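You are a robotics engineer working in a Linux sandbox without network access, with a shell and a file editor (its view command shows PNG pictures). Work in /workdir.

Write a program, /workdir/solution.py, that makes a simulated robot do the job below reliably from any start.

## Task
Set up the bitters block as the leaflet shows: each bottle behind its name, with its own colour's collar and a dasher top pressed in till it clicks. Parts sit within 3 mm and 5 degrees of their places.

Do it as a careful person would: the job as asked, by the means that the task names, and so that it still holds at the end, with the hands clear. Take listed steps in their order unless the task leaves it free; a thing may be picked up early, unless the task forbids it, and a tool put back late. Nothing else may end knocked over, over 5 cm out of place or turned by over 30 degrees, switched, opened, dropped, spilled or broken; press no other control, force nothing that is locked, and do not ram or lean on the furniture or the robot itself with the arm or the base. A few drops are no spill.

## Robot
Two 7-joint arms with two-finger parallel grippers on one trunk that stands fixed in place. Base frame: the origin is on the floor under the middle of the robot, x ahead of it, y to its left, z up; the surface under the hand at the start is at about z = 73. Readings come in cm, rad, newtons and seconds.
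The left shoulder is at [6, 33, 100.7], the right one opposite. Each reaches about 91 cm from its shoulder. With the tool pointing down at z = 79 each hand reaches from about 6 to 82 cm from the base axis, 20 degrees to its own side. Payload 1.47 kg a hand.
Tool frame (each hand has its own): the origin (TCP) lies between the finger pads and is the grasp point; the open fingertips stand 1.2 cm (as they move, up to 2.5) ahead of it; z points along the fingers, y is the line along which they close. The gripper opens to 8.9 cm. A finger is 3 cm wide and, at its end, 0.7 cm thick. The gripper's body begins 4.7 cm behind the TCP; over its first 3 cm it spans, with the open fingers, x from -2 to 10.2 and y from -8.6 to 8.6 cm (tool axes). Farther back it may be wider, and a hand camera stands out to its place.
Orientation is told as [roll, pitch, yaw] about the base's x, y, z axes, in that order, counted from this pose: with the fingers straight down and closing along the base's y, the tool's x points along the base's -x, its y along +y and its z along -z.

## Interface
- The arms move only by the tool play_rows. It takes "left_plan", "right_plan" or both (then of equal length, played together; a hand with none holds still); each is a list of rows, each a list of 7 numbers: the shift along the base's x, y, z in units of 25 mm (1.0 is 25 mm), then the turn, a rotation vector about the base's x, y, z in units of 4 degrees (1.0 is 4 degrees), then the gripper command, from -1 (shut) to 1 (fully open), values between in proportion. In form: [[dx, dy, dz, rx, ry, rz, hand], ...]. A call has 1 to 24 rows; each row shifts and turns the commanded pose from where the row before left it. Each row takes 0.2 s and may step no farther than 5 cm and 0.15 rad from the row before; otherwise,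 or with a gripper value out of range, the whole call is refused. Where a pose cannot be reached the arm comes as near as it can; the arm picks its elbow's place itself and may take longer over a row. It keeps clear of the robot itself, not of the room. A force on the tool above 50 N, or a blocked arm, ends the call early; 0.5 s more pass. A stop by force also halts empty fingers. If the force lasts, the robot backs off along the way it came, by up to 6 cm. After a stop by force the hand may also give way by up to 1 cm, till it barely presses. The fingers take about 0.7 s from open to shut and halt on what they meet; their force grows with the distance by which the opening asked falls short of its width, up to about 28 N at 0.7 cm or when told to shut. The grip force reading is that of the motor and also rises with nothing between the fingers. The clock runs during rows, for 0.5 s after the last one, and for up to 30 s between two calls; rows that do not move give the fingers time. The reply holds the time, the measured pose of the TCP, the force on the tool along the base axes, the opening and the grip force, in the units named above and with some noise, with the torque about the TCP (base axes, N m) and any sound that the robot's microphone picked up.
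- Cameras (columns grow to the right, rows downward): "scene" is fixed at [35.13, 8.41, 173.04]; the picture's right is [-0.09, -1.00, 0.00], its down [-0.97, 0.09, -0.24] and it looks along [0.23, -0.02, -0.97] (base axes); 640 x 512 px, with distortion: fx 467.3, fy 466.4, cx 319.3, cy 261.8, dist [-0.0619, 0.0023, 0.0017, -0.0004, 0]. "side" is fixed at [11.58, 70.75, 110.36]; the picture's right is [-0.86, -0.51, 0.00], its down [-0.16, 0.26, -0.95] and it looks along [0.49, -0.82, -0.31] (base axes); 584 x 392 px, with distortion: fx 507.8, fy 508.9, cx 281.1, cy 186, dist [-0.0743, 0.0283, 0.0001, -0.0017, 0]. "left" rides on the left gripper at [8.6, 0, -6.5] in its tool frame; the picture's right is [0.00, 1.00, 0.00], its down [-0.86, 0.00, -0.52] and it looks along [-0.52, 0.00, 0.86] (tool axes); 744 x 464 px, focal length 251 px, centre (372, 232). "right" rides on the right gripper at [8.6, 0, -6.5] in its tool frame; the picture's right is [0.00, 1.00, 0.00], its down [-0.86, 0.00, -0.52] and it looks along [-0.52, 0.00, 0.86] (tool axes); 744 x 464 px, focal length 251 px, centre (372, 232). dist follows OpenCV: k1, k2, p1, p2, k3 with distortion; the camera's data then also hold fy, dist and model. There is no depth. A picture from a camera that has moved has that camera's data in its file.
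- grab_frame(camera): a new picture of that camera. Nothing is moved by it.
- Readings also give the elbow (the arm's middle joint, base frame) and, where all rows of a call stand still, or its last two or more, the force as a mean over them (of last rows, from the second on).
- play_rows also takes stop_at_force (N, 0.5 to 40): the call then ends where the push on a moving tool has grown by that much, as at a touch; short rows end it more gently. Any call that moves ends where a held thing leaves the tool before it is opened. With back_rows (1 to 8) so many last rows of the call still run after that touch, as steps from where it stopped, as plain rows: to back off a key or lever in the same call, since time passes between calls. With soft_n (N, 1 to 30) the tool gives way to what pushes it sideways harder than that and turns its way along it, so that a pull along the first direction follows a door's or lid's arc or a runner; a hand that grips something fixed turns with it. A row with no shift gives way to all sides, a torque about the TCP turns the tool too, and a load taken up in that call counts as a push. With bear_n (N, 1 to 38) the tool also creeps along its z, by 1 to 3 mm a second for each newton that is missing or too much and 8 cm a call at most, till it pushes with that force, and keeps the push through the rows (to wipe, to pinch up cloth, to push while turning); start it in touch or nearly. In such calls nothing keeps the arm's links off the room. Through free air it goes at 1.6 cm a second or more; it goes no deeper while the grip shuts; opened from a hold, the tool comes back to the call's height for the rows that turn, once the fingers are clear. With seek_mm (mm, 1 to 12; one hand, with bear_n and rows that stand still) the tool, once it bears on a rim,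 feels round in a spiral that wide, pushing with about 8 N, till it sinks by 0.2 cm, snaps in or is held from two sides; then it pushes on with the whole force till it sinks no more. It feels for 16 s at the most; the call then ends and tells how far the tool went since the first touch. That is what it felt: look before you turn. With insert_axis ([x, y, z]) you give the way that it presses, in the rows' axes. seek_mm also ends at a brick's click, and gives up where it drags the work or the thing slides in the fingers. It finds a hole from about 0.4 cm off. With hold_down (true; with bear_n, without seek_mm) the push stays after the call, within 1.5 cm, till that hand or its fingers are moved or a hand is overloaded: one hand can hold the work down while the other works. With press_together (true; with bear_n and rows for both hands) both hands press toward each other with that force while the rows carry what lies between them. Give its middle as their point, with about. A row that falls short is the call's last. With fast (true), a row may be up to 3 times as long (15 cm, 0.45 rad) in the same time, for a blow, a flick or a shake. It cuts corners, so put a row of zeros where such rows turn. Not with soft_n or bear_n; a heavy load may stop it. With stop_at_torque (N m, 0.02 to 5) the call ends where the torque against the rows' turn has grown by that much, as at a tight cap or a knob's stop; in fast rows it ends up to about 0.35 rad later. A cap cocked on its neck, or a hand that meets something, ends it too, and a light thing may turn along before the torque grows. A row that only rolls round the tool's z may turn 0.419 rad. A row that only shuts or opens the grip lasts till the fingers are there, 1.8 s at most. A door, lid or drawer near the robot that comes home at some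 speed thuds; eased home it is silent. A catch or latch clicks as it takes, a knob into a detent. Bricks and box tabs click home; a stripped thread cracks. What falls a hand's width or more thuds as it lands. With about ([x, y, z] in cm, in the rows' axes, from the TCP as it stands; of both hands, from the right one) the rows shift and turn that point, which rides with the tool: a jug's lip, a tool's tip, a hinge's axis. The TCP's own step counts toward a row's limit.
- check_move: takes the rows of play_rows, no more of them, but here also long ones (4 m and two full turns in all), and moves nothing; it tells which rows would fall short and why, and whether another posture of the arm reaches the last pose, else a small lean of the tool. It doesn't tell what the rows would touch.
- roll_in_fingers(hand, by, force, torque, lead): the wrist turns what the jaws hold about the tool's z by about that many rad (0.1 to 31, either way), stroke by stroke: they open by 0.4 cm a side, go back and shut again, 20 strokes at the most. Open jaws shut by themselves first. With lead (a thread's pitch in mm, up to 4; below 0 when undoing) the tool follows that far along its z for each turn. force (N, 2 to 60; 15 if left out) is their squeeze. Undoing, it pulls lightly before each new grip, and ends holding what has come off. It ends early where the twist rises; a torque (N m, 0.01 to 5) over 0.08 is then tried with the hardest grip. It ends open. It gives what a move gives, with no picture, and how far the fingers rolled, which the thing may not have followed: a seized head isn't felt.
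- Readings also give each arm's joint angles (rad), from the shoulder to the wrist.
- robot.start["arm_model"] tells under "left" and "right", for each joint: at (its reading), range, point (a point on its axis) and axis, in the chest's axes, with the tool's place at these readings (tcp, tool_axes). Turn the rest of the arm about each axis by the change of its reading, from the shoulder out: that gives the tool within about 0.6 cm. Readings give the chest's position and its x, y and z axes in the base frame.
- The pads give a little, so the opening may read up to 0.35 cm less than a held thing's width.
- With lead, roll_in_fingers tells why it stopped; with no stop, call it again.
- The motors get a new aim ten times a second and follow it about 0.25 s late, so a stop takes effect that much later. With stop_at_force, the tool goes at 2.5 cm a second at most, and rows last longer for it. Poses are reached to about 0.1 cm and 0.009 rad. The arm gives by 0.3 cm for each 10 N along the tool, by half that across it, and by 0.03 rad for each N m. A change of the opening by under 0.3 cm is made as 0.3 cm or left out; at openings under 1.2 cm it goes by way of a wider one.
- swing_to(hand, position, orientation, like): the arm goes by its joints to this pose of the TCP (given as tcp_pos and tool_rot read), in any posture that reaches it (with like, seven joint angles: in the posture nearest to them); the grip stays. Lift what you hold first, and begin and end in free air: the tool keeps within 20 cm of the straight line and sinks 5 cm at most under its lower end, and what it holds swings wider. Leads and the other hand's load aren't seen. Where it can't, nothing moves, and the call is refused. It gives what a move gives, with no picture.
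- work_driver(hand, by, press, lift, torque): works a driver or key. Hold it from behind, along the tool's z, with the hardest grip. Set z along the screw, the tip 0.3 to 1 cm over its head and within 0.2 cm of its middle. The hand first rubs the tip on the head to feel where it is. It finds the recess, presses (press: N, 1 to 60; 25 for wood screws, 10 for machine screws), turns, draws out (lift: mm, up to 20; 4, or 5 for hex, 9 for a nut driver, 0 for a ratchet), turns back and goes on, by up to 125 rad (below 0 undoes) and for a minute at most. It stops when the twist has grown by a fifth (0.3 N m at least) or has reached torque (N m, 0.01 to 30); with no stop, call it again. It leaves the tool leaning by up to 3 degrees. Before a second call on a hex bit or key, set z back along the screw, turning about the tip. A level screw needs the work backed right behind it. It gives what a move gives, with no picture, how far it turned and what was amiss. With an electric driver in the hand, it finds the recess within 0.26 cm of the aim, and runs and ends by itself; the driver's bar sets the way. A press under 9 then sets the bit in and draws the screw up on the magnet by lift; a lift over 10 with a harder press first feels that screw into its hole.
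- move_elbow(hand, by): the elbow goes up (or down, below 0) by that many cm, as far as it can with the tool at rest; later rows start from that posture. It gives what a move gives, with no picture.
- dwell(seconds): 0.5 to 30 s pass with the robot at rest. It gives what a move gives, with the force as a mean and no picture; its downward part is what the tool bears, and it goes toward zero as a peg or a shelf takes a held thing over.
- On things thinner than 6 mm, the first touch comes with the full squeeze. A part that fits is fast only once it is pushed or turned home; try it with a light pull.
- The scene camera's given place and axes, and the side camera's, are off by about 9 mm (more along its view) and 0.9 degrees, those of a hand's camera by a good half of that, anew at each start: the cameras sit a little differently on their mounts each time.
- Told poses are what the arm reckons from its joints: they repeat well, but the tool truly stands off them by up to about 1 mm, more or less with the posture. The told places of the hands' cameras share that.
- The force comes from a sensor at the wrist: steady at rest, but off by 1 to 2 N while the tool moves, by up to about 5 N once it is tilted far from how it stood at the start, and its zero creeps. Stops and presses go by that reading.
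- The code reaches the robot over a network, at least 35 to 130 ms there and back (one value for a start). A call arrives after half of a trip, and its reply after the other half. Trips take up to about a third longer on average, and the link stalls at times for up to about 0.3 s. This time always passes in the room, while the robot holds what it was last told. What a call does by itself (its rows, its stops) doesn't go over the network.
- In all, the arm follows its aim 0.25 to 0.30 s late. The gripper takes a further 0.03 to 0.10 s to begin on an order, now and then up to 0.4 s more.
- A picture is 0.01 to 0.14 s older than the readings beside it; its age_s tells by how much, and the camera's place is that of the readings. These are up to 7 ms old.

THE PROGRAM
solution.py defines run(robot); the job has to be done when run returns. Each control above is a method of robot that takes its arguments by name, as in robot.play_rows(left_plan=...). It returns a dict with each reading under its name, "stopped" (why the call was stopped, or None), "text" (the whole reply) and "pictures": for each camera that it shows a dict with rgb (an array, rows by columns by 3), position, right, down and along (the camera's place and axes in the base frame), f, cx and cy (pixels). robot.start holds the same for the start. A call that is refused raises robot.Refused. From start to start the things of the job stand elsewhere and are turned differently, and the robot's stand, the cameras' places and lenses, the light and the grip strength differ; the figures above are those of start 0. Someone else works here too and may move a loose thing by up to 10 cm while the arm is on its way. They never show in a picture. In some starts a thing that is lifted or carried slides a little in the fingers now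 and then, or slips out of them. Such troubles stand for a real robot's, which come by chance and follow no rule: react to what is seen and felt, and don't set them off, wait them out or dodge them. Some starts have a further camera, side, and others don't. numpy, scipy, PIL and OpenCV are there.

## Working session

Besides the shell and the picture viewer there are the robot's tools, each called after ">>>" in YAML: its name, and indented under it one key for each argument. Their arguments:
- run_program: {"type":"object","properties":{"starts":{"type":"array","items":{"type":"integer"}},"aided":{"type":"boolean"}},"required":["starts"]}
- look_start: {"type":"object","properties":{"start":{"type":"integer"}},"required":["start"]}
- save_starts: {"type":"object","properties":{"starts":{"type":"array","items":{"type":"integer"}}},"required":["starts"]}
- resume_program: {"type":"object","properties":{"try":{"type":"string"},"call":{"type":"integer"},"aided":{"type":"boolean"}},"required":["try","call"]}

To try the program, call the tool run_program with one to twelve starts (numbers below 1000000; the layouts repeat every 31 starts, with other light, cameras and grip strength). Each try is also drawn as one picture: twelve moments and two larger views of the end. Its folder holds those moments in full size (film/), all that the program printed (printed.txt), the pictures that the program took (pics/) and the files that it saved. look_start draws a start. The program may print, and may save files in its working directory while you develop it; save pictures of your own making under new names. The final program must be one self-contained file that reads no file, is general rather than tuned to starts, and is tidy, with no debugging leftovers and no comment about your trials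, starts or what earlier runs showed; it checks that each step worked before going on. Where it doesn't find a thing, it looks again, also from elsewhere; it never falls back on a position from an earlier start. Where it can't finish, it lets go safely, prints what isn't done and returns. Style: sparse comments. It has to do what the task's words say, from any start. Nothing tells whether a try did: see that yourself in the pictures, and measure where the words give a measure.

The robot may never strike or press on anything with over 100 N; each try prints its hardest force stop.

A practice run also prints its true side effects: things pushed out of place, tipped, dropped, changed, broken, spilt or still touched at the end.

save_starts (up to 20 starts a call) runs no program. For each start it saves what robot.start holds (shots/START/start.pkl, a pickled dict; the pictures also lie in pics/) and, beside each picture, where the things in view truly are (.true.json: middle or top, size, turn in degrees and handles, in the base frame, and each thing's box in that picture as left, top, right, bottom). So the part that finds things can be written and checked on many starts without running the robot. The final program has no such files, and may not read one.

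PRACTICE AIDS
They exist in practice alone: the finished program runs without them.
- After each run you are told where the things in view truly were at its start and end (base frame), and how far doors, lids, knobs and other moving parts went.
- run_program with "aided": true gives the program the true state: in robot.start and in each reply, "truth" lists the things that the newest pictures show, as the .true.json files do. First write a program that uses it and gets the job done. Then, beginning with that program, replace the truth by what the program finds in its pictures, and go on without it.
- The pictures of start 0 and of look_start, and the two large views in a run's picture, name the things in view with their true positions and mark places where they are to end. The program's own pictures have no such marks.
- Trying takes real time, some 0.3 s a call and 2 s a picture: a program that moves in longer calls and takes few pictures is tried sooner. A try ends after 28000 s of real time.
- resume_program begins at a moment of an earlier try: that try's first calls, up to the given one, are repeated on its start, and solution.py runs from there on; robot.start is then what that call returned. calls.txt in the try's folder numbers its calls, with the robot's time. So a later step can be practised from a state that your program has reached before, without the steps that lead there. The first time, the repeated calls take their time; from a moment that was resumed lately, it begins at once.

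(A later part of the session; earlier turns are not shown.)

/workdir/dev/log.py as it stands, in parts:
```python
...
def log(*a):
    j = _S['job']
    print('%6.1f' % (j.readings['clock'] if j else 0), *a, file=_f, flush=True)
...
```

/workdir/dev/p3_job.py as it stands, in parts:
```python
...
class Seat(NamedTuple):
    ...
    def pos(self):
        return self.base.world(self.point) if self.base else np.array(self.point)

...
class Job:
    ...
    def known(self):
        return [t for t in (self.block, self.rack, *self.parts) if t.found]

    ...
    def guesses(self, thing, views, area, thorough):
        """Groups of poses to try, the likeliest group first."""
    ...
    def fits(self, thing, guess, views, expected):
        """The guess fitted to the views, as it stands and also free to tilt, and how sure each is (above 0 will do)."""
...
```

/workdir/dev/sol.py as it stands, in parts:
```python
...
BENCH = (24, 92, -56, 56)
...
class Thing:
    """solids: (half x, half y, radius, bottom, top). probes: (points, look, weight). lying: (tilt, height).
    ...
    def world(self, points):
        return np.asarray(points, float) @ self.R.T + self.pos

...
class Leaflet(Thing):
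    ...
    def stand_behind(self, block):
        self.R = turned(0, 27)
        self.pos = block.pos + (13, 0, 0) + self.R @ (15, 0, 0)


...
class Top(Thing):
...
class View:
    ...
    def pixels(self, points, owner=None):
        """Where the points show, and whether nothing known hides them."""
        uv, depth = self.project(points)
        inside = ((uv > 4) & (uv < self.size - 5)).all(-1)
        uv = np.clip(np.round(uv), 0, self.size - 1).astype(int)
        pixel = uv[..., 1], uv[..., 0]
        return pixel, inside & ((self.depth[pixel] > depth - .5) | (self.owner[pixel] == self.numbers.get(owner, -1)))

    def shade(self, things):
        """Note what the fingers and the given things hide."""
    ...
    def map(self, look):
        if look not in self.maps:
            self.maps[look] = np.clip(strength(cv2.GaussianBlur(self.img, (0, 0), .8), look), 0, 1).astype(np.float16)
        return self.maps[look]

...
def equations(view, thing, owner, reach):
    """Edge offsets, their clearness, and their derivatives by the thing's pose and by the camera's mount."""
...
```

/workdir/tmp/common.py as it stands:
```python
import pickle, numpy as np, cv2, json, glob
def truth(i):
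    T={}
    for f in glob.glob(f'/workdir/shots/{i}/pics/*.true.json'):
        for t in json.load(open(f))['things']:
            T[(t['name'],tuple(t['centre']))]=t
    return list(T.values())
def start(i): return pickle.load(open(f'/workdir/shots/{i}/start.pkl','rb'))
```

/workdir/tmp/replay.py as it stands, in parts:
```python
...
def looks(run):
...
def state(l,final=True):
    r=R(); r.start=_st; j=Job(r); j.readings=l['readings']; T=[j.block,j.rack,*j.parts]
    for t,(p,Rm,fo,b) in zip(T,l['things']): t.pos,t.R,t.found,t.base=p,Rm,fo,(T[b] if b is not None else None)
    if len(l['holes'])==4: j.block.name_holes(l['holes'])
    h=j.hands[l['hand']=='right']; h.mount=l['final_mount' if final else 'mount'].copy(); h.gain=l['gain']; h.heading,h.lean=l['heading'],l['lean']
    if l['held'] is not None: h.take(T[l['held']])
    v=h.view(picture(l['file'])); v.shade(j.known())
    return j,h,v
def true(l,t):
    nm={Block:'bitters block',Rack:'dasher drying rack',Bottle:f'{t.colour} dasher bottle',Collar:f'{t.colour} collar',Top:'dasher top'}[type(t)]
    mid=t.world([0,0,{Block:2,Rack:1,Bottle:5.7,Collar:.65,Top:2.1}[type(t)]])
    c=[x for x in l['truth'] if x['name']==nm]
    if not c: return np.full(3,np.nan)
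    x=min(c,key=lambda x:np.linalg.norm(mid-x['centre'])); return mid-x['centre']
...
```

View /workdir/tmp/m0.png

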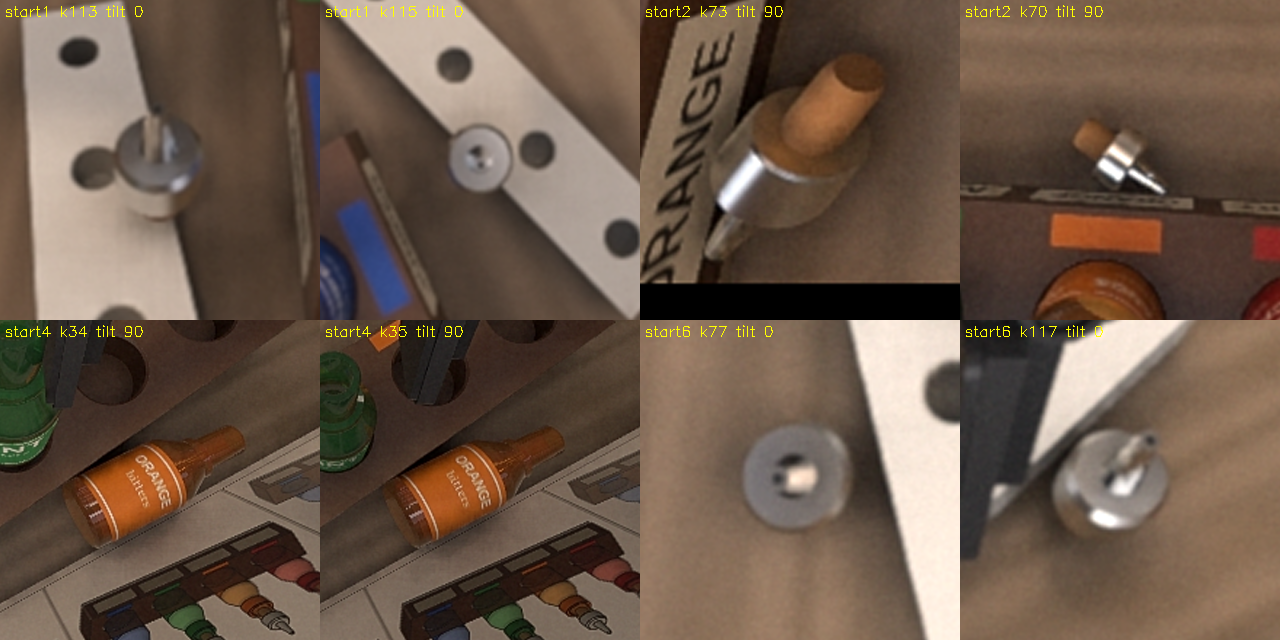

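```bash
cd /workdir; for s in 1 2 4 6; do echo == $s; grep -E "DROP|PLAN.*(inf|tilt 67|tilt 90)|TROUBLE (pick|search)|sight.*(None|rack) q.*tilt ([2-9][0-9]|1[0-9][0-9]|[0-9]*/[2-9][0-9])" runs/017_start$s/log.txt | tail -12 | cut -c1-170; done
```

```text
== 1
1010.2  sight blue top -0.09 [ 62.42 -47.25  74.25] None q ([0.39, 0.33, 0.32, 0.3], 81) err [  0.89 -36.41  -2.85] tilt 90/0 (4.6s)
1019.7  sight blue top -0.02 [ 68.39 -32.3   75.41] None q ([0.41, 0.39, 0.36, 0.35], 81) err [  9.24 -20.15  -2.8 ] tilt 122/0 (3.9s)
1028.9  sight blue top 0.01 [ 62.33 -32.03  73.51] None q ([0.44, 0.39, 0.38, 0.38], 81) err [  0.8  -21.02  -2.77] tilt 67/0 (3.0s)
1037.8  sight blue top -0.00 [64.1  -6.96 79.41] None q ([0.39, 0.38, 0.38, 0.35], 41) err [4.78 6.84 1.2 ] tilt 122/0 (2.2s)
1037.8 PLAN blue top to blue bottle tilt 0: inf None w None heading 0 slant 0 (0.1s)
1037.8 PLAN blue top to rack tilt 0: inf None w None heading 0 slant 0 (0.1s)
1037.8 PLAN blue top to None tilt 67: inf None w None heading 0 slant 0 (0.2s)
1037.8 TROUBLE pick the blue top is out of reach
1037.8 PLAN blue top to blue bottle tilt 0: inf None w None heading 0 slant 0 (0.1s)
1037.8 PLAN blue top to rack tilt 0: inf None w None heading 0 slant 0 (0.1s)
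1037.8 PLAN blue top to None tilt 67: inf None w None heading 0 slant 0 (0.2s)
1037.8 TROUBLE pick the blue top is out of reach
== 2
 562.8 DROP green top k 3 from [53.6  -9.83 76.87]
 571.0  sight orange top 0.39 [60.22  1.52 74.25] None q ([0.7, 0.69], 2) err [0.04 0.13 0.05] tilt 90/90 (0.0s)
 576.4  sight green top 0.23 [ 54.99 -15.52  73.51] None q ([0.64, 0.61, 0.58, 0.5], 17) err [ 0.11  0.09 -0.07] tilt 67/66 (0.7s)
 579.3  sight green top 0.38 [ 55.03 -15.5   73.51] None q ([0.69, 0.68], 2) err [ 0.1   0.13 -0.07] tilt 67/66 (0.1s)
 579.3  sight green top 0.36 [ 55.02 -15.5   73.51] None q ([0.69, 0.66], 2) err [ 0.1   0.13 -0.07] tilt 67/66 (0.1s)
 581.3  sight green top 0.05 [ 55.16 -15.27  73.51] None q ([0.45, 0.41, 0.39, 0.35], 39) err [ 0.3   0.32 -0.07] tilt 67/66 (0.7s)
 581.3  sight green top 0.04 [ 55.18 -15.28  73.51] None q ([0.54, 0.43, 0.38, 0.34], 39) err [ 0.3   0.32 -0.07] tilt 67/66 (0.7s)
 627.8  sight orange top 0.25 [60.17  1.69 74.25] None q ([0.57, 0.55], 2) err [0.07 0.24 0.05] tilt 90/90 (0.0s)
 658.7 PLAN orange top to orange bottle tilt 0: inf None w None heading 0 slant 0 (0.1s)
 658.7 PLAN orange top to rack tilt 0: inf None w None heading 0 slant 0 (0.2s)
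 658.7 PLAN orange top to None tilt 67: inf None w None heading 0 slant 0 (0.2s)
 658.7 TROUBLE pick the orange top is out of reach
== 4
 339.7  sight red bottle -0.23 [68.88 13.58 76.7 ] None q ([0.36, 0.35, 0.3, 0.28], 82) err [22.87 -7.38  4.08] tilt 62/90 (1.5s)
 339.7 TROUBLE pick the red bottle is no longer where it was
 351.1  sight orange bottle 0.52 [78.27  6.61 75.25] None q ([0.82, 0.82], 2) err [-0.2  -0.   -0.05] tilt 90/90 (0.0s)
 351.1  sight red bottle 0.41 [48.55 31.37 75.79] None q ([0.91, 0.44, 0.32, 0.27], 58) err [ 0.19 -0.05  0.32] tilt 92/90 (2.4s)
 360.8  sight red bottle 0.46 [47.98 31.36 75.34] None q ([0.88, 0.68], 2) err [-0.17 -0.09  0.06] tilt 90/90 (0.0s)
 360.8  sight red bottle 0.57 [47.97 31.36 75.34] None q ([0.88, 0.87], 2) err [-0.17 -0.09  0.06] tilt 90/90 (0.0s)
 362.6  sight red bottle 0.52 [48.03 31.36 75.34] None q ([0.82, 0.74], 2) err [-0.13 -0.09  0.06] tilt 90/90 (0.0s)
 362.6  sight red bottle 0.52 [48.03 31.36 75.34] None q ([0.82, 0.75], 2) err [-0.13 -0.09  0.06] tilt 90/90 (0.0s)
 381.4 PLAN orange bottle to block tilt 0: inf None w None heading 0 slant 0 (0.1s)
 381.4 PLAN orange bottle to None tilt 0: inf None w None heading 0 slant 0 (0.1s)
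 381.4 PLAN orange bottle to None tilt 90: inf None w None heading 0 slant 0 (0.1s)
 381.4 TROUBLE pick the orange bottle is out of reach
== 6
 806.9 PLAN green top to green bottle tilt 0: inf None w None heading 0 slant 0 (0.1s)
 806.9 PLAN green top to rack tilt 0: inf None w None heading 0 slant 0 (0.1s)
 806.9 PLAN green top to None tilt 67: inf None w None heading 0 slant 0 (0.2s)
 806.9 TROUBLE pick the green top is out of reach
 825.9 DROP blue top k 0 from [ 45.31 -12.77  76.84]
 854.2  sight green top 0.09 [60.04  0.83 79.41] None q ([0.39, 0.33], 2) err [14.65  1.13  3.2 ] tilt 122/0 (0.1s)
 876.9  sight green top -0.11 [69.41  2.18 78.25] None q ([0.46, 0.42, 0.4, 0.39], 22) err [ 1.64  7.31 -8.35] tilt 90/0 (0.4s)
 878.5  sight green top -0.20 [69.36  1.3  77.51] None q ([0.41, 0.38, 0.33, 0.32], 18) err [ 1.26  7.02 -8.27] tilt 67/0 (0.3s)
 936.1 PLAN green top to green bottle tilt 0: inf None w None heading 0 slant 0 (0.1s)
 936.1 PLAN green top to rack tilt 0: inf None w None heading 0 slant 0 (0.1s)
 936.1 PLAN green top to None tilt 67: inf None w None heading 0 slant 0 (0.2s)
 936.1 TROUBLE pick the green top is out of reach
```

```bash
cd /workdir/tmp; cat > fp.py <<'E'
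from replay import *
from multiprocessing import Pool
def shares(t,f,V):
    out=[]
    for part in Top.whole:
        g=Thing(); g.pos,g.R,g.parts=f.pos,f.R,[part]
        o,c=(np.concatenate(a) for a in zip(*(equations(v,g,t,2)[:2] for v in V)))
        out.append(np.mean(c*(abs(o)<1)) if len(o)>3 else np.nan)
    pr=[]
    for pts,look,w in Top.probes:
        s=[(v.map(look)[px]*seen).sum() for v in V for px,seen in [v.pixels(f.world(pts),t)]]; n=sum(v.pixels(f.world(pts),t)[1].sum() for v in V)
        pr.append(sum(s)/max(n,1))
    return out+pr
def one(run):
    res=[]; L=looks(run); log=open(f'../runs/{run}/log.txt').read().split('\n'); ks=[]; on=False
    for line in log:
        if 'SEARCH' in line: on='top' in line; cur=[]
        elif 'PLAN' in line or 'TROUBLE' in line: on=False
        elif on and 'look k=' in line:
            cur.append(int(line.split('=')[1]))
            if len(cur)>1: ks.append(cur[-3:])
    for kk in ks[:24]:
        j,h,v=state(L[kk[-1]]); j.leaflet.stand_behind(j.block); V=[state(L[k])[2] for k in kk]
        for v in V: v.shade(j.known())
        t=[t for t in j.tops if not t.found]
        if not t: continue
        t=t[0]; F=[f for gs in j.guesses(t,V,BENCH,True) for g in gs if g.lies for f in j.fits(t,g,V,False)]
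        for su,f in sorted(F,key=lambda f:-f[0])[:6]:
            if su>-.06: res.append((run,kk[-1],su,np.linalg.norm(true(L[kk[-1]],f)),f.tilt,f.pos[2],*shares(t,f,V)))
    return res
if __name__=='__main__':
    runs=[r.split('/')[-2] for r in sorted(glob.glob('../runs/017_*/looks.pkl'))]+['016_start0','016_start18','015_start0','015_start18']
    R=sum(Pool(2).map(one,runs),[]); pickle.dump(R,open('fp.pkl','wb'))
    A=np.array([r[2:] for r in R],float)
    for name,m in (('true',(A[:,1]<.45)&(A[:,0]>.05)),('false',A[:,1]>2.5)):
        print(name,m.sum()); 
        for i,n in zip((0,4,5,6,7,8,9,10),('sure','cap','cork','spout','p cork','p steel','n cork','n steel')): print('   ',n,np.nanpercentile(A[m,i],[0,10,50,90,100]))
        print('    min',np.nanpercentile(np.nanmin(A[m,4:7],1),[0,10,50,90,100]),'mean',np.nanpercentile(np.nanmean(A[m,4:7],1),[0,10,50,90,100]))
E
time python fp.py
```

```text
true 31
    sure [0.05 0.09 0.14 0.24 0.33]
    cap [0.4  0.46 0.6  0.68 0.79]
    cork [0.26 0.44 0.81 0.94 0.97]
    spout [0.12 0.26 0.41 0.53 0.74]
    p cork [0.37 0.57 0.91 1.   1.  ]
    p steel [0.41 0.6  0.92 1.   1.  ]
    n cork [0.   0.   0.03 0.17 0.2 ]
    n steel [0.   0.03 0.09 0.21 0.3 ]
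    min [0.12 0.26 0.41 0.52 0.6 ] mean [0.43 0.47 0.61 0.67 0.68]
false 113
    sure [-0.06 -0.05 -0.01  0.06  0.15]
    cap [0.15 0.28 0.4  0.51 0.79]
    cork [0.05 0.18 0.38 0.58 0.76]
    spout [0.   0.08 0.29 0.52 1.  ]
    p cork [0.   0.16 0.61 0.94 1.  ]
    p steel [0.   0.28 0.67 1.   1.  ]
    n cork [0.   0.01 0.08 0.19 0.35]
    n steel [0.   0.01 0.17 0.31 0.62]
    min [0.   0.07 0.22 0.36 0.46] mean [0.2  0.29 0.35 0.48 0.59]
real	1m53.007s
user	3m26.930s
sys	0m0.487s
```

```bash
cd /workdir && wc -l dev/*.py && cat dev/build.sh && cat dev/p1_vision.py
```

```text
    23 dev/drops.py
    30 dev/kin.py
    79 dev/log.py
   506 dev/p1_vision.py
   242 dev/p2_motion.py
   550 dev/p3_job.py
    46 dev/probe.py
    16 dev/probe2.py
    19 dev/shifts.py
  1298 dev/sol.py
   174 dev/vis0.py
  2983 total
#!/bin/bash
# build.sh [appendix files...]
cd /workdir; cat dev/p1_vision.py dev/p2_motion.py dev/p3_job.py > dev/sol.py; cat dev/sol.py "$@" > solution.py; python -c "import solution"
"""Set up the bitters block: bottles, then collars, then dasher tops. Lengths are in cm, angles in degrees."""
import copy
from contextlib import suppress
from itertools import cycle, product
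from typing import NamedTuple

import cv2
import numpy as np
from scipy.ndimage import gaussian_filter1d, maximum_filter1d
from scipy.optimize import linear_sum_assignment
from scipy.spatial import cKDTree
from scipy.spatial.transform import Rotation

TABLE = 73.0
UP = np.array([0, 0, 1.0])
COLOURS = ('red', 'orange', 'green', 'blue')
BENCH = (24, 92, -56, 56)

BLOCK_TOP, HOLE_FLOOR = 4.0, 1.4
HOLES = np.array([1.5, .5, -.5, -1.5]) * 7.4
RACK_TOP, RACK_FLOOR = 2.0, 0.6
SOCKETS = np.array([1.5, .5, -.5, -1.5]) * 4.8
LEDGE, MOUTH, CORK, CAP = 8.6, 11.4, 1.4, 2.55
BOTTLE = [(2.05, 0), (2.25, .25), (2.25, 3.3), (2.25, 5.9), (2.15, 6.45), (1.35, 8.35), (1.33, LEDGE), (1.02, LEDGE),
          (1.02, 11.33)]
TOP = [(.56, 0), (.68, .35), (.68, CORK), (1.25, CORK), (1.25, 2.4), (1.1, CAP), (.42, CAP), (.22, 4.2)]

WOOD = np.array([.41, .328, .262], np.float32)
# Chroma seen from the wood's: direction, onset, half width, fall-off beside it, full strength.
HUES = {'red': (-29, .04, .012, 3.2, .12), 'orange': (-12, .05, .018, 3.5, .09), 'green': (131, .04, .025, 2., .1),
        'blue': (199, .11, .03, 2.5, .07), 'cork': (-7, .02, .015, 2., .035)}


class Trouble(Exception):
    """A step did not go as it should."""


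class Lost(Trouble):
    """A thing cannot be found or reached."""


# ---------------------------------------------------------------- shapes

def rot(vector):
    return Rotation.from_rotvec(vector).as_matrix()


def turned(yaw, tilt=0):
    return Rotation.from_euler('yz', [tilt, yaw], degrees=True).as_matrix()


def ahead(heading):
    return np.array([np.cos(np.radians(heading)), np.sin(np.radians(heading)), 0])


def circle(r, z, x=0, y=0, n=40):
    a = np.arange(n) * 2 * np.pi / n
    return np.c_[x + r * np.cos(a), y + r * np.sin(a), np.full(n, z)]


def rect(x0, x1, y0, y1, z, n=10):
    c = np.array([[x0, y0, z], [x1, y0, z], [x1, y1, z], [x0, y1, z], [x0, y0, z]], float)
    return np.vstack([np.linspace(a, b, n, endpoint=False) for a, b in zip(c, c[1:])])


def lathe(profile):
    return np.array([circle(r, z) for r, z in profile])


def finger_tip(opening):
    """How far the fingertips stand ahead of the TCP."""
    return np.sqrt(30.25 - (opening / 2 - .9) ** 2) - 3.0


class Part:
    """A stack of convex rings whose outline shows in a picture, and what sets it off there."""

    def __init__(self, rings, look, bore=None, keep=None):
        self.rings, self.look, self.bore, self.keep = np.array(rings), look, bore, keep
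        steps = [np.linspace(a, b, 8) for a, b in zip(self.rings, self.rings[1:])] or [self.rings]
        self.skin = np.vstack(steps + ([] if bore is None else [bore])).reshape(-1, 3)


class Thing:
    """solids: (half x, half y, radius, bottom, top). probes: (points, look, weight). lying: (tilt, height).
    lookalike: how much of its outline an empty seat may seem to show."""
    parts, solids, probes = (), (), ()

    def __init__(self, colour=None):
        self.colour, self.pos, self.R = colour, np.zeros(3), np.eye(3)
        self.found, self.base = False, None

    def __str__(self):
        return ' '.join(filter(None, (self.colour, type(self).__name__.lower())))

    def world(self, points):
        return np.asarray(points, float) @ self.R.T + self.pos

    def at(self, pos, R):
        other = copy.copy(self)
        other.pos, other.R = np.array(pos, float), R
        return other

    @property
    def tilt(self):
        return np.degrees(np.arccos(np.clip(self.R[2, 2], -1, 1)))

    @property
    def lies(self):
        return self.tilt > 15

    @property
    def azimuth(self):
        return np.degrees(np.arctan2(self.R[1, 2], self.R[0, 2]))

    def moved_from(self, other):
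        axis = [(0, 0, 0), (0, 0, 4)]
        return np.linalg.norm(self.world(axis) - other.world(axis), axis=1).max() > 1

    def distance(self, points):
        p = (points - self.pos) @ self.R
        out = []
        for hx, hy, r, z0, z1 in self.solids:
            side = np.linalg.norm(np.maximum(np.abs(p[..., :2]) - (hx, hy), 0), axis=-1) - r
            end = np.maximum(z0 - p[..., 2], p[..., 2] - z1)
            out.append(np.hypot(np.maximum(side, 0), np.maximum(end, 0)) + np.minimum(np.maximum(side, end), 0))
        return np.min(out, 0)

    def corners(self, solids=None):
        """Points round the ends of its solids."""
        return self.world(np.vstack([circle(r, z, n=16) if r else rect(-hx, hx, -hy, hy, z, 1)
                                     for hx, hy, r, *ends in solids or self.solids for z in ends]))


class Block(Thing):
    solids = [(4.2, 15.5, 0, 0, BLOCK_TOP)]
    probes = [(np.array([(-3.3, y + d, BLOCK_TOP) for y in HOLES for d in (-1.3, 0, 1.3)]), 'colour', 1),
              (np.array([(-3.3, y, BLOCK_TOP) for y in np.arange(-2, 3) * 7.4]), 'colour', -1)]

    def __init__(self):
        super().__init__()
        self.name_holes(['colour'] * 4)

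    def name_holes(self, colours):
        self.holes = dict(zip(colours, HOLES))
        self.parts = [Part([rect(-3.9, -2.72, y - 2, y + 2, BLOCK_TOP)], c) for c, y in zip(colours, HOLES)]
        self.parts += [Part([circle(2.42, BLOCK_TOP, 0, y)], 'dark') for y in HOLES]


class Rack(Thing):
    solids = [(2, 9.5, 0, 0, RACK_TOP)]
    parts = [Part([rect(-2, 2, -9.5, 9.5, RACK_TOP, 30)], 'light')]
    probes = [(np.array([(x, y, RACK_TOP) for y in (0, 4.8, -4.8, 9, -9) for x in (0, -1.4, 1.4)]), 'white', 1),
              (rect(-3.4, 3.4, -10.8, 10.8, RACK_TOP, 4), 'white', -1)]


class Leaflet(Thing):
    """The room taken by the leaflet, which leans back behind the block."""
    solids = [(15, 21, 0, -20, 30)]

    def stand_behind(self, block):
        self.R = turned(0, 27)
        self.pos = block.pos + (13, 0, 0) + self.R @ (15, 0, 0)


class Hold(NamedTuple):
    """A way to grip a thing: its width there, the opening to come with, and how far up its axis the fingers end."""
    width: float
    opening: float
    lowest: float


class Bottle(Thing):
    solids = [(0, 0, 2.25, 0, 7), (0, 0, 1.7, 7, LEDGE), (0, 0, 1.03, LEDGE, 10.3), (0, 0, 1.03, 10.3, MOUTH)]
    holds, middle = [Hold(2.04, 4.2, 9), Hold(4.5, 5.8, 2.5)], 10.2
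    lying, lookalike = [(90, 2.25), (78, 2.2), (62, 2)], .33
    upper = [Part(lathe(BOTTLE[2:]), 'any', keep=lambda p: p[:, 2] > 3.6), Part([circle(.75, MOUTH)], 'dark'),
             Part([circle(*BOTTLE[-1])], 'any')]

    def __init__(self, colour):
        super().__init__(colour)
        self.whole = [Part(lathe(BOTTLE), colour)]
        body = [circle(r, z, n=6) for r, z in ((0, 6.5), (1.6, 1.5), (1.7, 5.6), (.8, 8), (.5, 9.5), (.5, 10.8))]
        self.probes = [(np.vstack(body), colour, 1), (np.vstack([circle(3.4, z, n=8) for z in (1, 5.5, 10)]), colour, -.6)]

    @property
    def parts(self):
        return self.upper if self.base else self.whole


class Collar(Thing):
    solids = [(0, 0, 1.56, 0, 1.3)]
    holds, middle = [Hold(3.08, 4.5, .2)], .65
    lying, lookalike = [(90, 1.55), (50, 1.2), (22, .6)], .42

    def __init__(self, colour):
        super().__init__(colour)
        wall, bore = (lathe([(r, 0), (r, 1.3)]) for r in (1.55, 1.14))
        self.whole, self.upper = [Part(wall, colour, bore)], [Part(wall, f'bright {colour}')]
        self.probes = [(circle(1.35, .9, n=12), colour, 1), (circle(2.3, .65, n=12), colour, -.8),
                       (circle(.2, .65, n=3), colour, -.3)]

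    @property
    def parts(self):
        return self.upper if self.base else self.whole


class Top(Thing):
    solids = [(0, 0, .68, 0, CORK), (0, 0, 1.25, CORK, CAP), (0, 0, .4, CAP, 4.2)]
    holds, middle = [Hold(2.48, 3.7, CORK + .12), Hold(.7, 2, CAP + .25)], 1.9
    lying, lookalike = [(67, .51), (90, 1.25), (122, 2.41)], .48
    crown = [Part(lathe(TOP[3:6]), 'any'), Part([circle(1.1, CAP)], 'any'), Part(lathe(TOP[6:]), 'any')]
    whole = [Part(lathe(TOP[3:6]), 'any'), Part(lathe(TOP[:3]), 'cork', keep=lambda p: p[:, 2] < 1.1),
             Part(lathe(TOP[6:]), 'steel', keep=lambda p: p[:, 2] > 2.8)]
    probes = [(np.vstack([circle(.25, z, n=3) for z in (.3, .7)]), 'cork', 1),
              (np.array([(0, 0, z) for z in (1.8, 2.2, 3, 3.3, 3.6, 3.9)]), 'steel', 1),
              (np.vstack([circle(2, z, n=6) for z in (-.3, 2, 4.4)]), 'cork', -.7),
              (np.vstack([circle(2.2, z, n=6) for z in (2, 4.4)]), 'steel', -.7)]

    @property
    def parts(self):
        return self.whole if self.lies else self.crown


class Fingers(Thing):
    def __init__(self, view):
        super().__init__()
        tip, y = finger_tip(view.opening), view.opening / 2
        self.pos, self.R = view.tool_pos + view.tool_R @ (.07, .03, -.15), view.tool_R

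        def straight_edges(p):
            return (p[:, 2] > tip - 1.9) & ((p[:, 2] < tip - .35) | (np.abs(p[:, 0]) < 1.1))
        self.parts = [Part([rect(-1.5, 1.5, s * y, s * (y + .66), z) for z in (tip, tip - 2.3)], 'finger',
                           keep=straight_edges) for s in (1, -1)]


# ---------------------------------------------------------------- pictures

def strength(rgb, look):
    """About 0 on the bench, 1 or more on what has that look."""
    total = rgb.sum(-1)
    if look == 'colour':
        return np.max([strength(rgb, c) for c in COLOURS], 0)
    if look.startswith('bright '):
        return np.maximum(strength(rgb, look.split()[1]), 0) * total / 250
    if look == 'light':
        return total / 250
    if look == 'dark':
        return -total / 120
    if look == 'finger':
        return -rgb[..., 0] / 50
    if look == 'steel':
        return (rgb[..., 2] - .72 * rgb[..., 0]) / 14
    if look == 'white':
        return np.minimum((rgb[..., 2] - .68 * rgb[..., 0]) / 12, (rgb.min(-1) - 80) / 30)
    r, g = ((rgb[..., k] - WOOD[k] * total) / (total + 15) for k in (0, 1))
    angle, onset, half, fall, full = HUES[look]
    c, s = np.cos(np.radians(angle)), np.sin(np.radians(angle))
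    return np.maximum(r * c + g * s - onset - fall * np.maximum(np.abs(g * c - r * s) - half, 0), -onset) / full


class View:
    """A picture of a hand's camera. mount is the camera's offset from its told place, shared by its views."""
    PLACE = np.array([8.62, 0, -6.53])
    AXES = turned(0, -31.15) @ turned(90)

    def __init__(self, picture, mount, opening, gain=None):
        self.told_pos = np.array(picture['position'], float)
        self.told_R = np.c_[picture['right'], picture['down'], picture['along']]
        self.tool_R = self.told_R @ self.AXES.T
        self.tool_pos = self.told_pos - self.tool_R @ self.PLACE
        self.f, self.centre = picture['f'], np.array([picture['cx'], picture['cy']])
        self.mount, self.opening, self.maps = mount, opening, {}
        self.img = picture['rgb'].astype(np.float32)
        self.size = np.array(self.img.shape[1::-1])
        self.place_camera()
        self.shade([])
        self.gain = self.white_balance() if gain is None else gain
        self.img *= self.gain

    def place_camera(self, shift=0):
        self.pos = self.told_pos + self.told_R @ self.mount[:3] + shift
        self.R = self.told_R @ rot(self.mount[3:])

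    def white_balance(self):
        wood = np.array([(x, y, TABLE) for x in range(34, 62) for y in range(-22, 26)], float)
        pixel, seen = self.pixels(wood)
        rgb = self.img[pixel][seen] + 1
        gain = WOOD / np.median(rgb / rgb.sum(1, keepdims=True), 0)
        return (gain * 300 / np.median((rgb * gain).sum(1))).astype(np.float32)

    def project(self, points):
        p = (points - self.pos) @ self.R
        return p[..., :2] / np.maximum(p[..., 2:], .5) * self.f + self.centre, p[..., 2]

    def pixels(self, points, owner=None):
        """Where the points show, and whether nothing known hides them."""
        uv, depth = self.project(points)
        inside = ((uv > 4) & (uv < self.size - 5)).all(-1)
        uv = np.clip(np.round(uv), 0, self.size - 1).astype(int)
        pixel = uv[..., 1], uv[..., 0]
        return pixel, inside & ((self.depth[pixel] > depth - .5) | (self.owner[pixel] == self.numbers.get(owner, -1)))

    def shade(self, things):
        """Note what the fingers and the given things hide."""
        tip, y = finger_tip(self.opening), self.opening / 2
        self.numbers = {t: n + 2 for n, t in enumerate(things)} | {'fingers': 1}
        hulls = []
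        for s in (1, -1):
            for box in ([rect(-1.55, 1.55, s * y, s * (y + .75), tip), rect(-1.6, 1.6, s * y, s * (y + 1.8), tip - 4)],
                        [rect(-2, 2, s * y, s * (y + 3.8), tip - 4.2), rect(-2, 2, s, s * 9, -6)]):
                hulls.append((0., 1, self.project(np.vstack(box) @ self.tool_R.T + self.tool_pos)[0]))
        for thing in things:
            for solid in thing.solids:
                uv, depth = self.project(thing.corners([solid]))
                if depth.min() > 1:
                    hulls.append((depth.mean() if solid[2] else depth.max(), self.numbers[thing], uv))
        self.depth = np.full(self.img.shape[:2], 1e3, np.float32)
        self.owner = np.zeros(self.img.shape[:2], np.uint8)
        for depth, number, uv in sorted(hulls, key=lambda h: -h[0]):
            hull = cv2.convexHull(np.int32(np.round(uv)))
            for canvas, value in ((self.depth, float(depth)), (self.owner, number)):
                cv2.fillConvexPoly(canvas, hull, value)
                cv2.polylines(canvas, [hull], True, value, 3)

    def map(self, look):
        if look not in self.maps:
            self.maps[look] = np.clip(strength(cv2.GaussianBlur(self.img, (0, 0), .8), look), 0, 1).astype(np.float16)
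        return self.maps[look]

    def sample(self, uv):
        uv = uv.astype(np.float32)
        return cv2.remap(self.img, uv[..., 0], uv[..., 1], cv2.INTER_LINEAR, borderMode=cv2.BORDER_REPLICATE)

    def outline(self, thing, part, owner, fine=4):
        """The part's visible outline: pixels, outward normals and the points in space."""
        uv, depth = self.project(thing.world(part.rings))
        low, high = np.maximum(uv.min((0, 1)) - 2, -5), np.minimum(uv.max((0, 1)) + 2, self.size + 5)
        if depth.min() < 2 or (high - low).min() < 4:
            return None
        mask = np.zeros(np.int32((high - low) * fine)[::-1], np.uint8)

        def fill(points, value):
            corners = np.int32(np.round((points.reshape(-1, 2) - low) * fine * 16))
            cv2.fillConvexPoly(mask, cv2.convexHull(corners), value, shift=4)
        for k in range(max(len(uv) - 1, 1)):
            fill(uv[k:k + 2], 1)
        if part.bore is not None:
            ends = [cv2.convexHull(np.float32(p)) for p in self.project(thing.world(part.bore))[0]]
            area, through = cv2.intersectConvexConvex(*ends)
            if area > 20:
                fill(through, 0)
        found = [np.zeros((0, 4))]
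        for c in cv2.findContours(mask, cv2.RETR_LIST, cv2.CHAIN_APPROX_NONE)[0]:
            c = gaussian_filter1d(c[:, 0].astype(float), 2, axis=0, mode='wrap')
            along = np.roll(c, -5, 0) - np.roll(c, 5, 0)
            length = np.linalg.norm(along, axis=1)
            k = np.arange(0, len(c), max(6, len(c) // 120))
            k = k[length[k] > 9.3]
            found.append(np.c_[c[k] / fine + low, along[k, ::-1] * (-1, 1) / length[k, None]])
        uv, normal = np.hsplit(np.vstack(found), 2)
        skin, depth = self.project(thing.world(part.skin))
        near = cKDTree(skin).query(uv)[1]
        points = np.c_[(uv - self.centre) / self.f, np.ones(len(uv))] * depth[near, None] @ self.R.T + self.pos
        ok = self.pixels(points, owner)[1]
        if part.keep:
            ok &= part.keep(part.skin[near])
        return (uv[ok], normal[ok], points[ok]) if ok.sum() >= 3 else None

    def edges(self, uv, normal, look, reach):
        """How far out along each normal the edge lies, and how clear it is (0 to 1)."""
        t = np.arange(-reach - 3, reach + 3.01, .5)
        beside = normal[:, ::-1] * (1, -1)
        profile = sum(self.sample((uv + s * beside)[:, None] + t[:, None] * normal[:, None]) for s in (-.8, 0, .8)) / 3
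        slope = gaussian_filter1d(profile, 1.4, axis=1, order=1, mode='nearest')
        if look == 'any':
            step = 9 * np.linalg.norm(slope, axis=2) / (profile.mean(2) + 30)
        else:
            step = -6 * gaussian_filter1d(np.minimum(strength(profile, look), 4), 1.8, axis=1, order=1, mode='nearest')
        peaks = step[:, 6:-6] * (step[:, 6:-6] >= np.maximum(step[:, 5:-7], step[:, 7:-5]))
        best = np.argmax(peaks * np.exp(-.5 * (t[6:-6] / reach) ** 2), 1)
        row = np.arange(len(uv))
        window = best[:, None] + np.arange(3, 10)
        jump = profile[row, best + 9] - profile[row, best + 3]
        weight = np.maximum(np.einsum('nwc,nc->nw', slope[row[:, None], window], jump), 0) ** 2 + 1e-6
        return (weight * t[window]).sum(1) / weight.sum(1), np.clip((peaks[row, best] - .12) / .3, 0, 1)


def equations(view, thing, owner, reach):
    """Edge offsets, their clearness, and their derivatives by the thing's pose and by the camera's mount."""
    out = [np.zeros((0, 14))]
    for part in thing.parts:
        outline = view.outline(thing, part, owner)
        if outline:
            uv, normal, points = outline
            p = (points - view.pos) @ view.R
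            g = np.c_[normal, -(normal * p[:, :2]).sum(1) / p[:, 2]] * (view.f / p[:, 2:])
            gw = g @ view.R.T
            offset, clear = view.edges(uv, normal, part.look, reach)
            out.append(np.c_[offset, clear, gw, np.cross(points - thing.pos, gw), -g, -np.cross(p, g)])
    out = np.vstack(out)
    return out[:, 0], out[:, 1], out[:, 2:8], out[:, 8:]


def robust_step(J, offset, clear, sigma, so_far, reach):
    step = np.zeros(len(sigma))
    for scale in (reach, reach / 2, reach / 3, max(reach / 4, .5)):
        w = .5 * clear / (1 + ((offset - J @ step) / scale) ** 2)
        step = np.linalg.solve(J.T @ (J * w[:, None]) + np.diag(sigma ** -2), J.T @ (w * offset) - so_far / sigma ** 2)
    return step


ON_TABLE = (2, 2, 0, 0, 0, 0)
TURNING = (2, 2, 0, 0, 0, .3)
SEATED = (.08, .08, 0, 0, 0, 0)
LOOSE = (2, 2, .6, .12, .12, .3)


def fit(views, thing, sigma, owner=None, axes=np.eye(3), reaches=(6, 4, 2.5, 2)):
    """Lay the thing's outline on the edges in the views. sigma: its freedom along and about the axes (cm, rad).

    Returns the moved copy and the share of its outline that lies on an edge."""
    sigma = np.array(sigma, float)
    basis, sigma = np.kron(np.eye(2), axes)[:, sigma > 0], sigma[sigma > 0]
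    total, owner = np.zeros(len(sigma)), owner or thing
    for reach in reaches:
        offset, clear, J = (np.concatenate(a) for a in zip(*(equations(v, thing, owner, reach)[:3] for v in views)))
        if len(offset) < 12:
            return thing, 0.
        step = robust_step(J @ basis, offset, clear, sigma, total, reach)
        total += step
        move = basis @ step
        thing = thing.at(thing.pos + move[:3], rot(move[3:]) @ thing.R)
    return thing, float(np.mean(clear * (np.abs(offset - J @ move) < 1)))


def calibrate(views, things, reaches):
    """Find how the camera sits on its mount, from its own fingers and from things seen in several views.

    Returns the share of their outlines that lies on an edge."""
    first = 6 + 3 * len(views)
    sigma = np.r_[np.repeat([.6, .01], 3), np.full(first - 6, .04), np.tile([2, 2, .1, 1e-4, 1e-4, .2], len(things))]
    mount, total = views[0].mount, np.zeros(len(sigma))
    total[:6] = mount
    for reach in reaches:
        rows = []
        for j, view in enumerate(views):
            view.place_camera(total[6 + 3 * j:9 + 3 * j])
            for i, thing in enumerate([*things, Fingers(view)]):
                offset, clear, by_pose, by_mount = equations(view, thing, thing if thing.solids else 'fingers', reach)
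                J = np.zeros((len(offset), len(sigma)))
                J[:, :6] = by_mount
                if thing.solids:
                    J[:, 6 + 3 * j:9 + 3 * j] = -by_pose[:, :3]
                    J[:, first + 6 * i:first + 6 * i + 6] = by_pose
                rows.append((J, offset, clear * (.3 if things and not thing.solids else 1)))
        J, offset, clear = (np.concatenate(a) for a in zip(*rows))
        step = robust_step(J, offset, clear, sigma, total, reach)
        total += step
        mount[:] = total[:6]
        for thing, move in zip(things, step[first:].reshape(-1, 6)):
            thing.pos, thing.R = thing.pos + move[:3], rot(move[3:]) @ thing.R
    for j, view in enumerate(views):
        view.place_camera(total[6 + 3 * j:9 + 3 * j])
    return np.mean(clear * (np.abs(offset - J @ step) < 1))


def calibrate_roughly(views):
    """From the fingers alone, whose edges are alike enough to need many beginnings."""
    mount, trials = views[0].mount, []
    for start in product((-.7, 0, .7), repeat=3):
        mount[:] = *start, 0, 0, 0
        trials.append((calibrate(views[1:3], [], (14, 10, 6, 3, 2)), tuple(mount)))
    mount[:] = max(trials)[1]
    calibrate(views, [], (3, 2))


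def candidates(views, thing, tilt, height, turns, area, count, owner, free=None, step=.4):
    """Likely poses of the thing with that tilt and its origin at that height, from the colours at its probes."""
    def shown(points, look, least):
        total, number = np.zeros(len(points)), np.zeros(len(points))
        for view in views:
            pixel, seen = view.pixels(points, owner)
            total += (view.map(look)[pixel] * seen).sum(1)
            number += seen.sum(1)
        return total / np.maximum(number, least * points.shape[1])

    points, look, _ = thing.probes[0]
    x, y = np.meshgrid(np.arange(area[0], area[1], step), np.arange(area[2], area[3], step))
    spots = np.c_[x.ravel(), y.ravel(), np.full(x.size, height + turned(0, tilt)[2] @ points[0])]
    spots, hits = spots[shown(spots[:, None], look, 1) > .2], []
    for R in (turned(a, tilt) for a in turns):
        pos, score = spots - R @ points[0], np.ones(len(spots))
        for probes, look, weight in thing.probes:
            if weight > 0:
                score = np.minimum(score, shown(pos[:, None] + probes @ R.T, look, .8 * min(len(views), 2)))
            else:
                score += weight * shown(pos[:, None] + probes @ R.T, look, .7)
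            pos, score = pos[score > .22], score[score > .22]
        score *= free(pos, R) if free and len(pos) else 1
        hits += [(score[k], thing.at(pos[k], R)) for k in np.argsort(-score)[:60] if score[k] > 0]
    best = []
    for _, hit in sorted(hits, key=lambda h: -h[0]):
        if len(best) < count and all(np.linalg.norm(hit.pos - b.pos) > 1.2 for b in best):
            best.append(hit)
    return best
```

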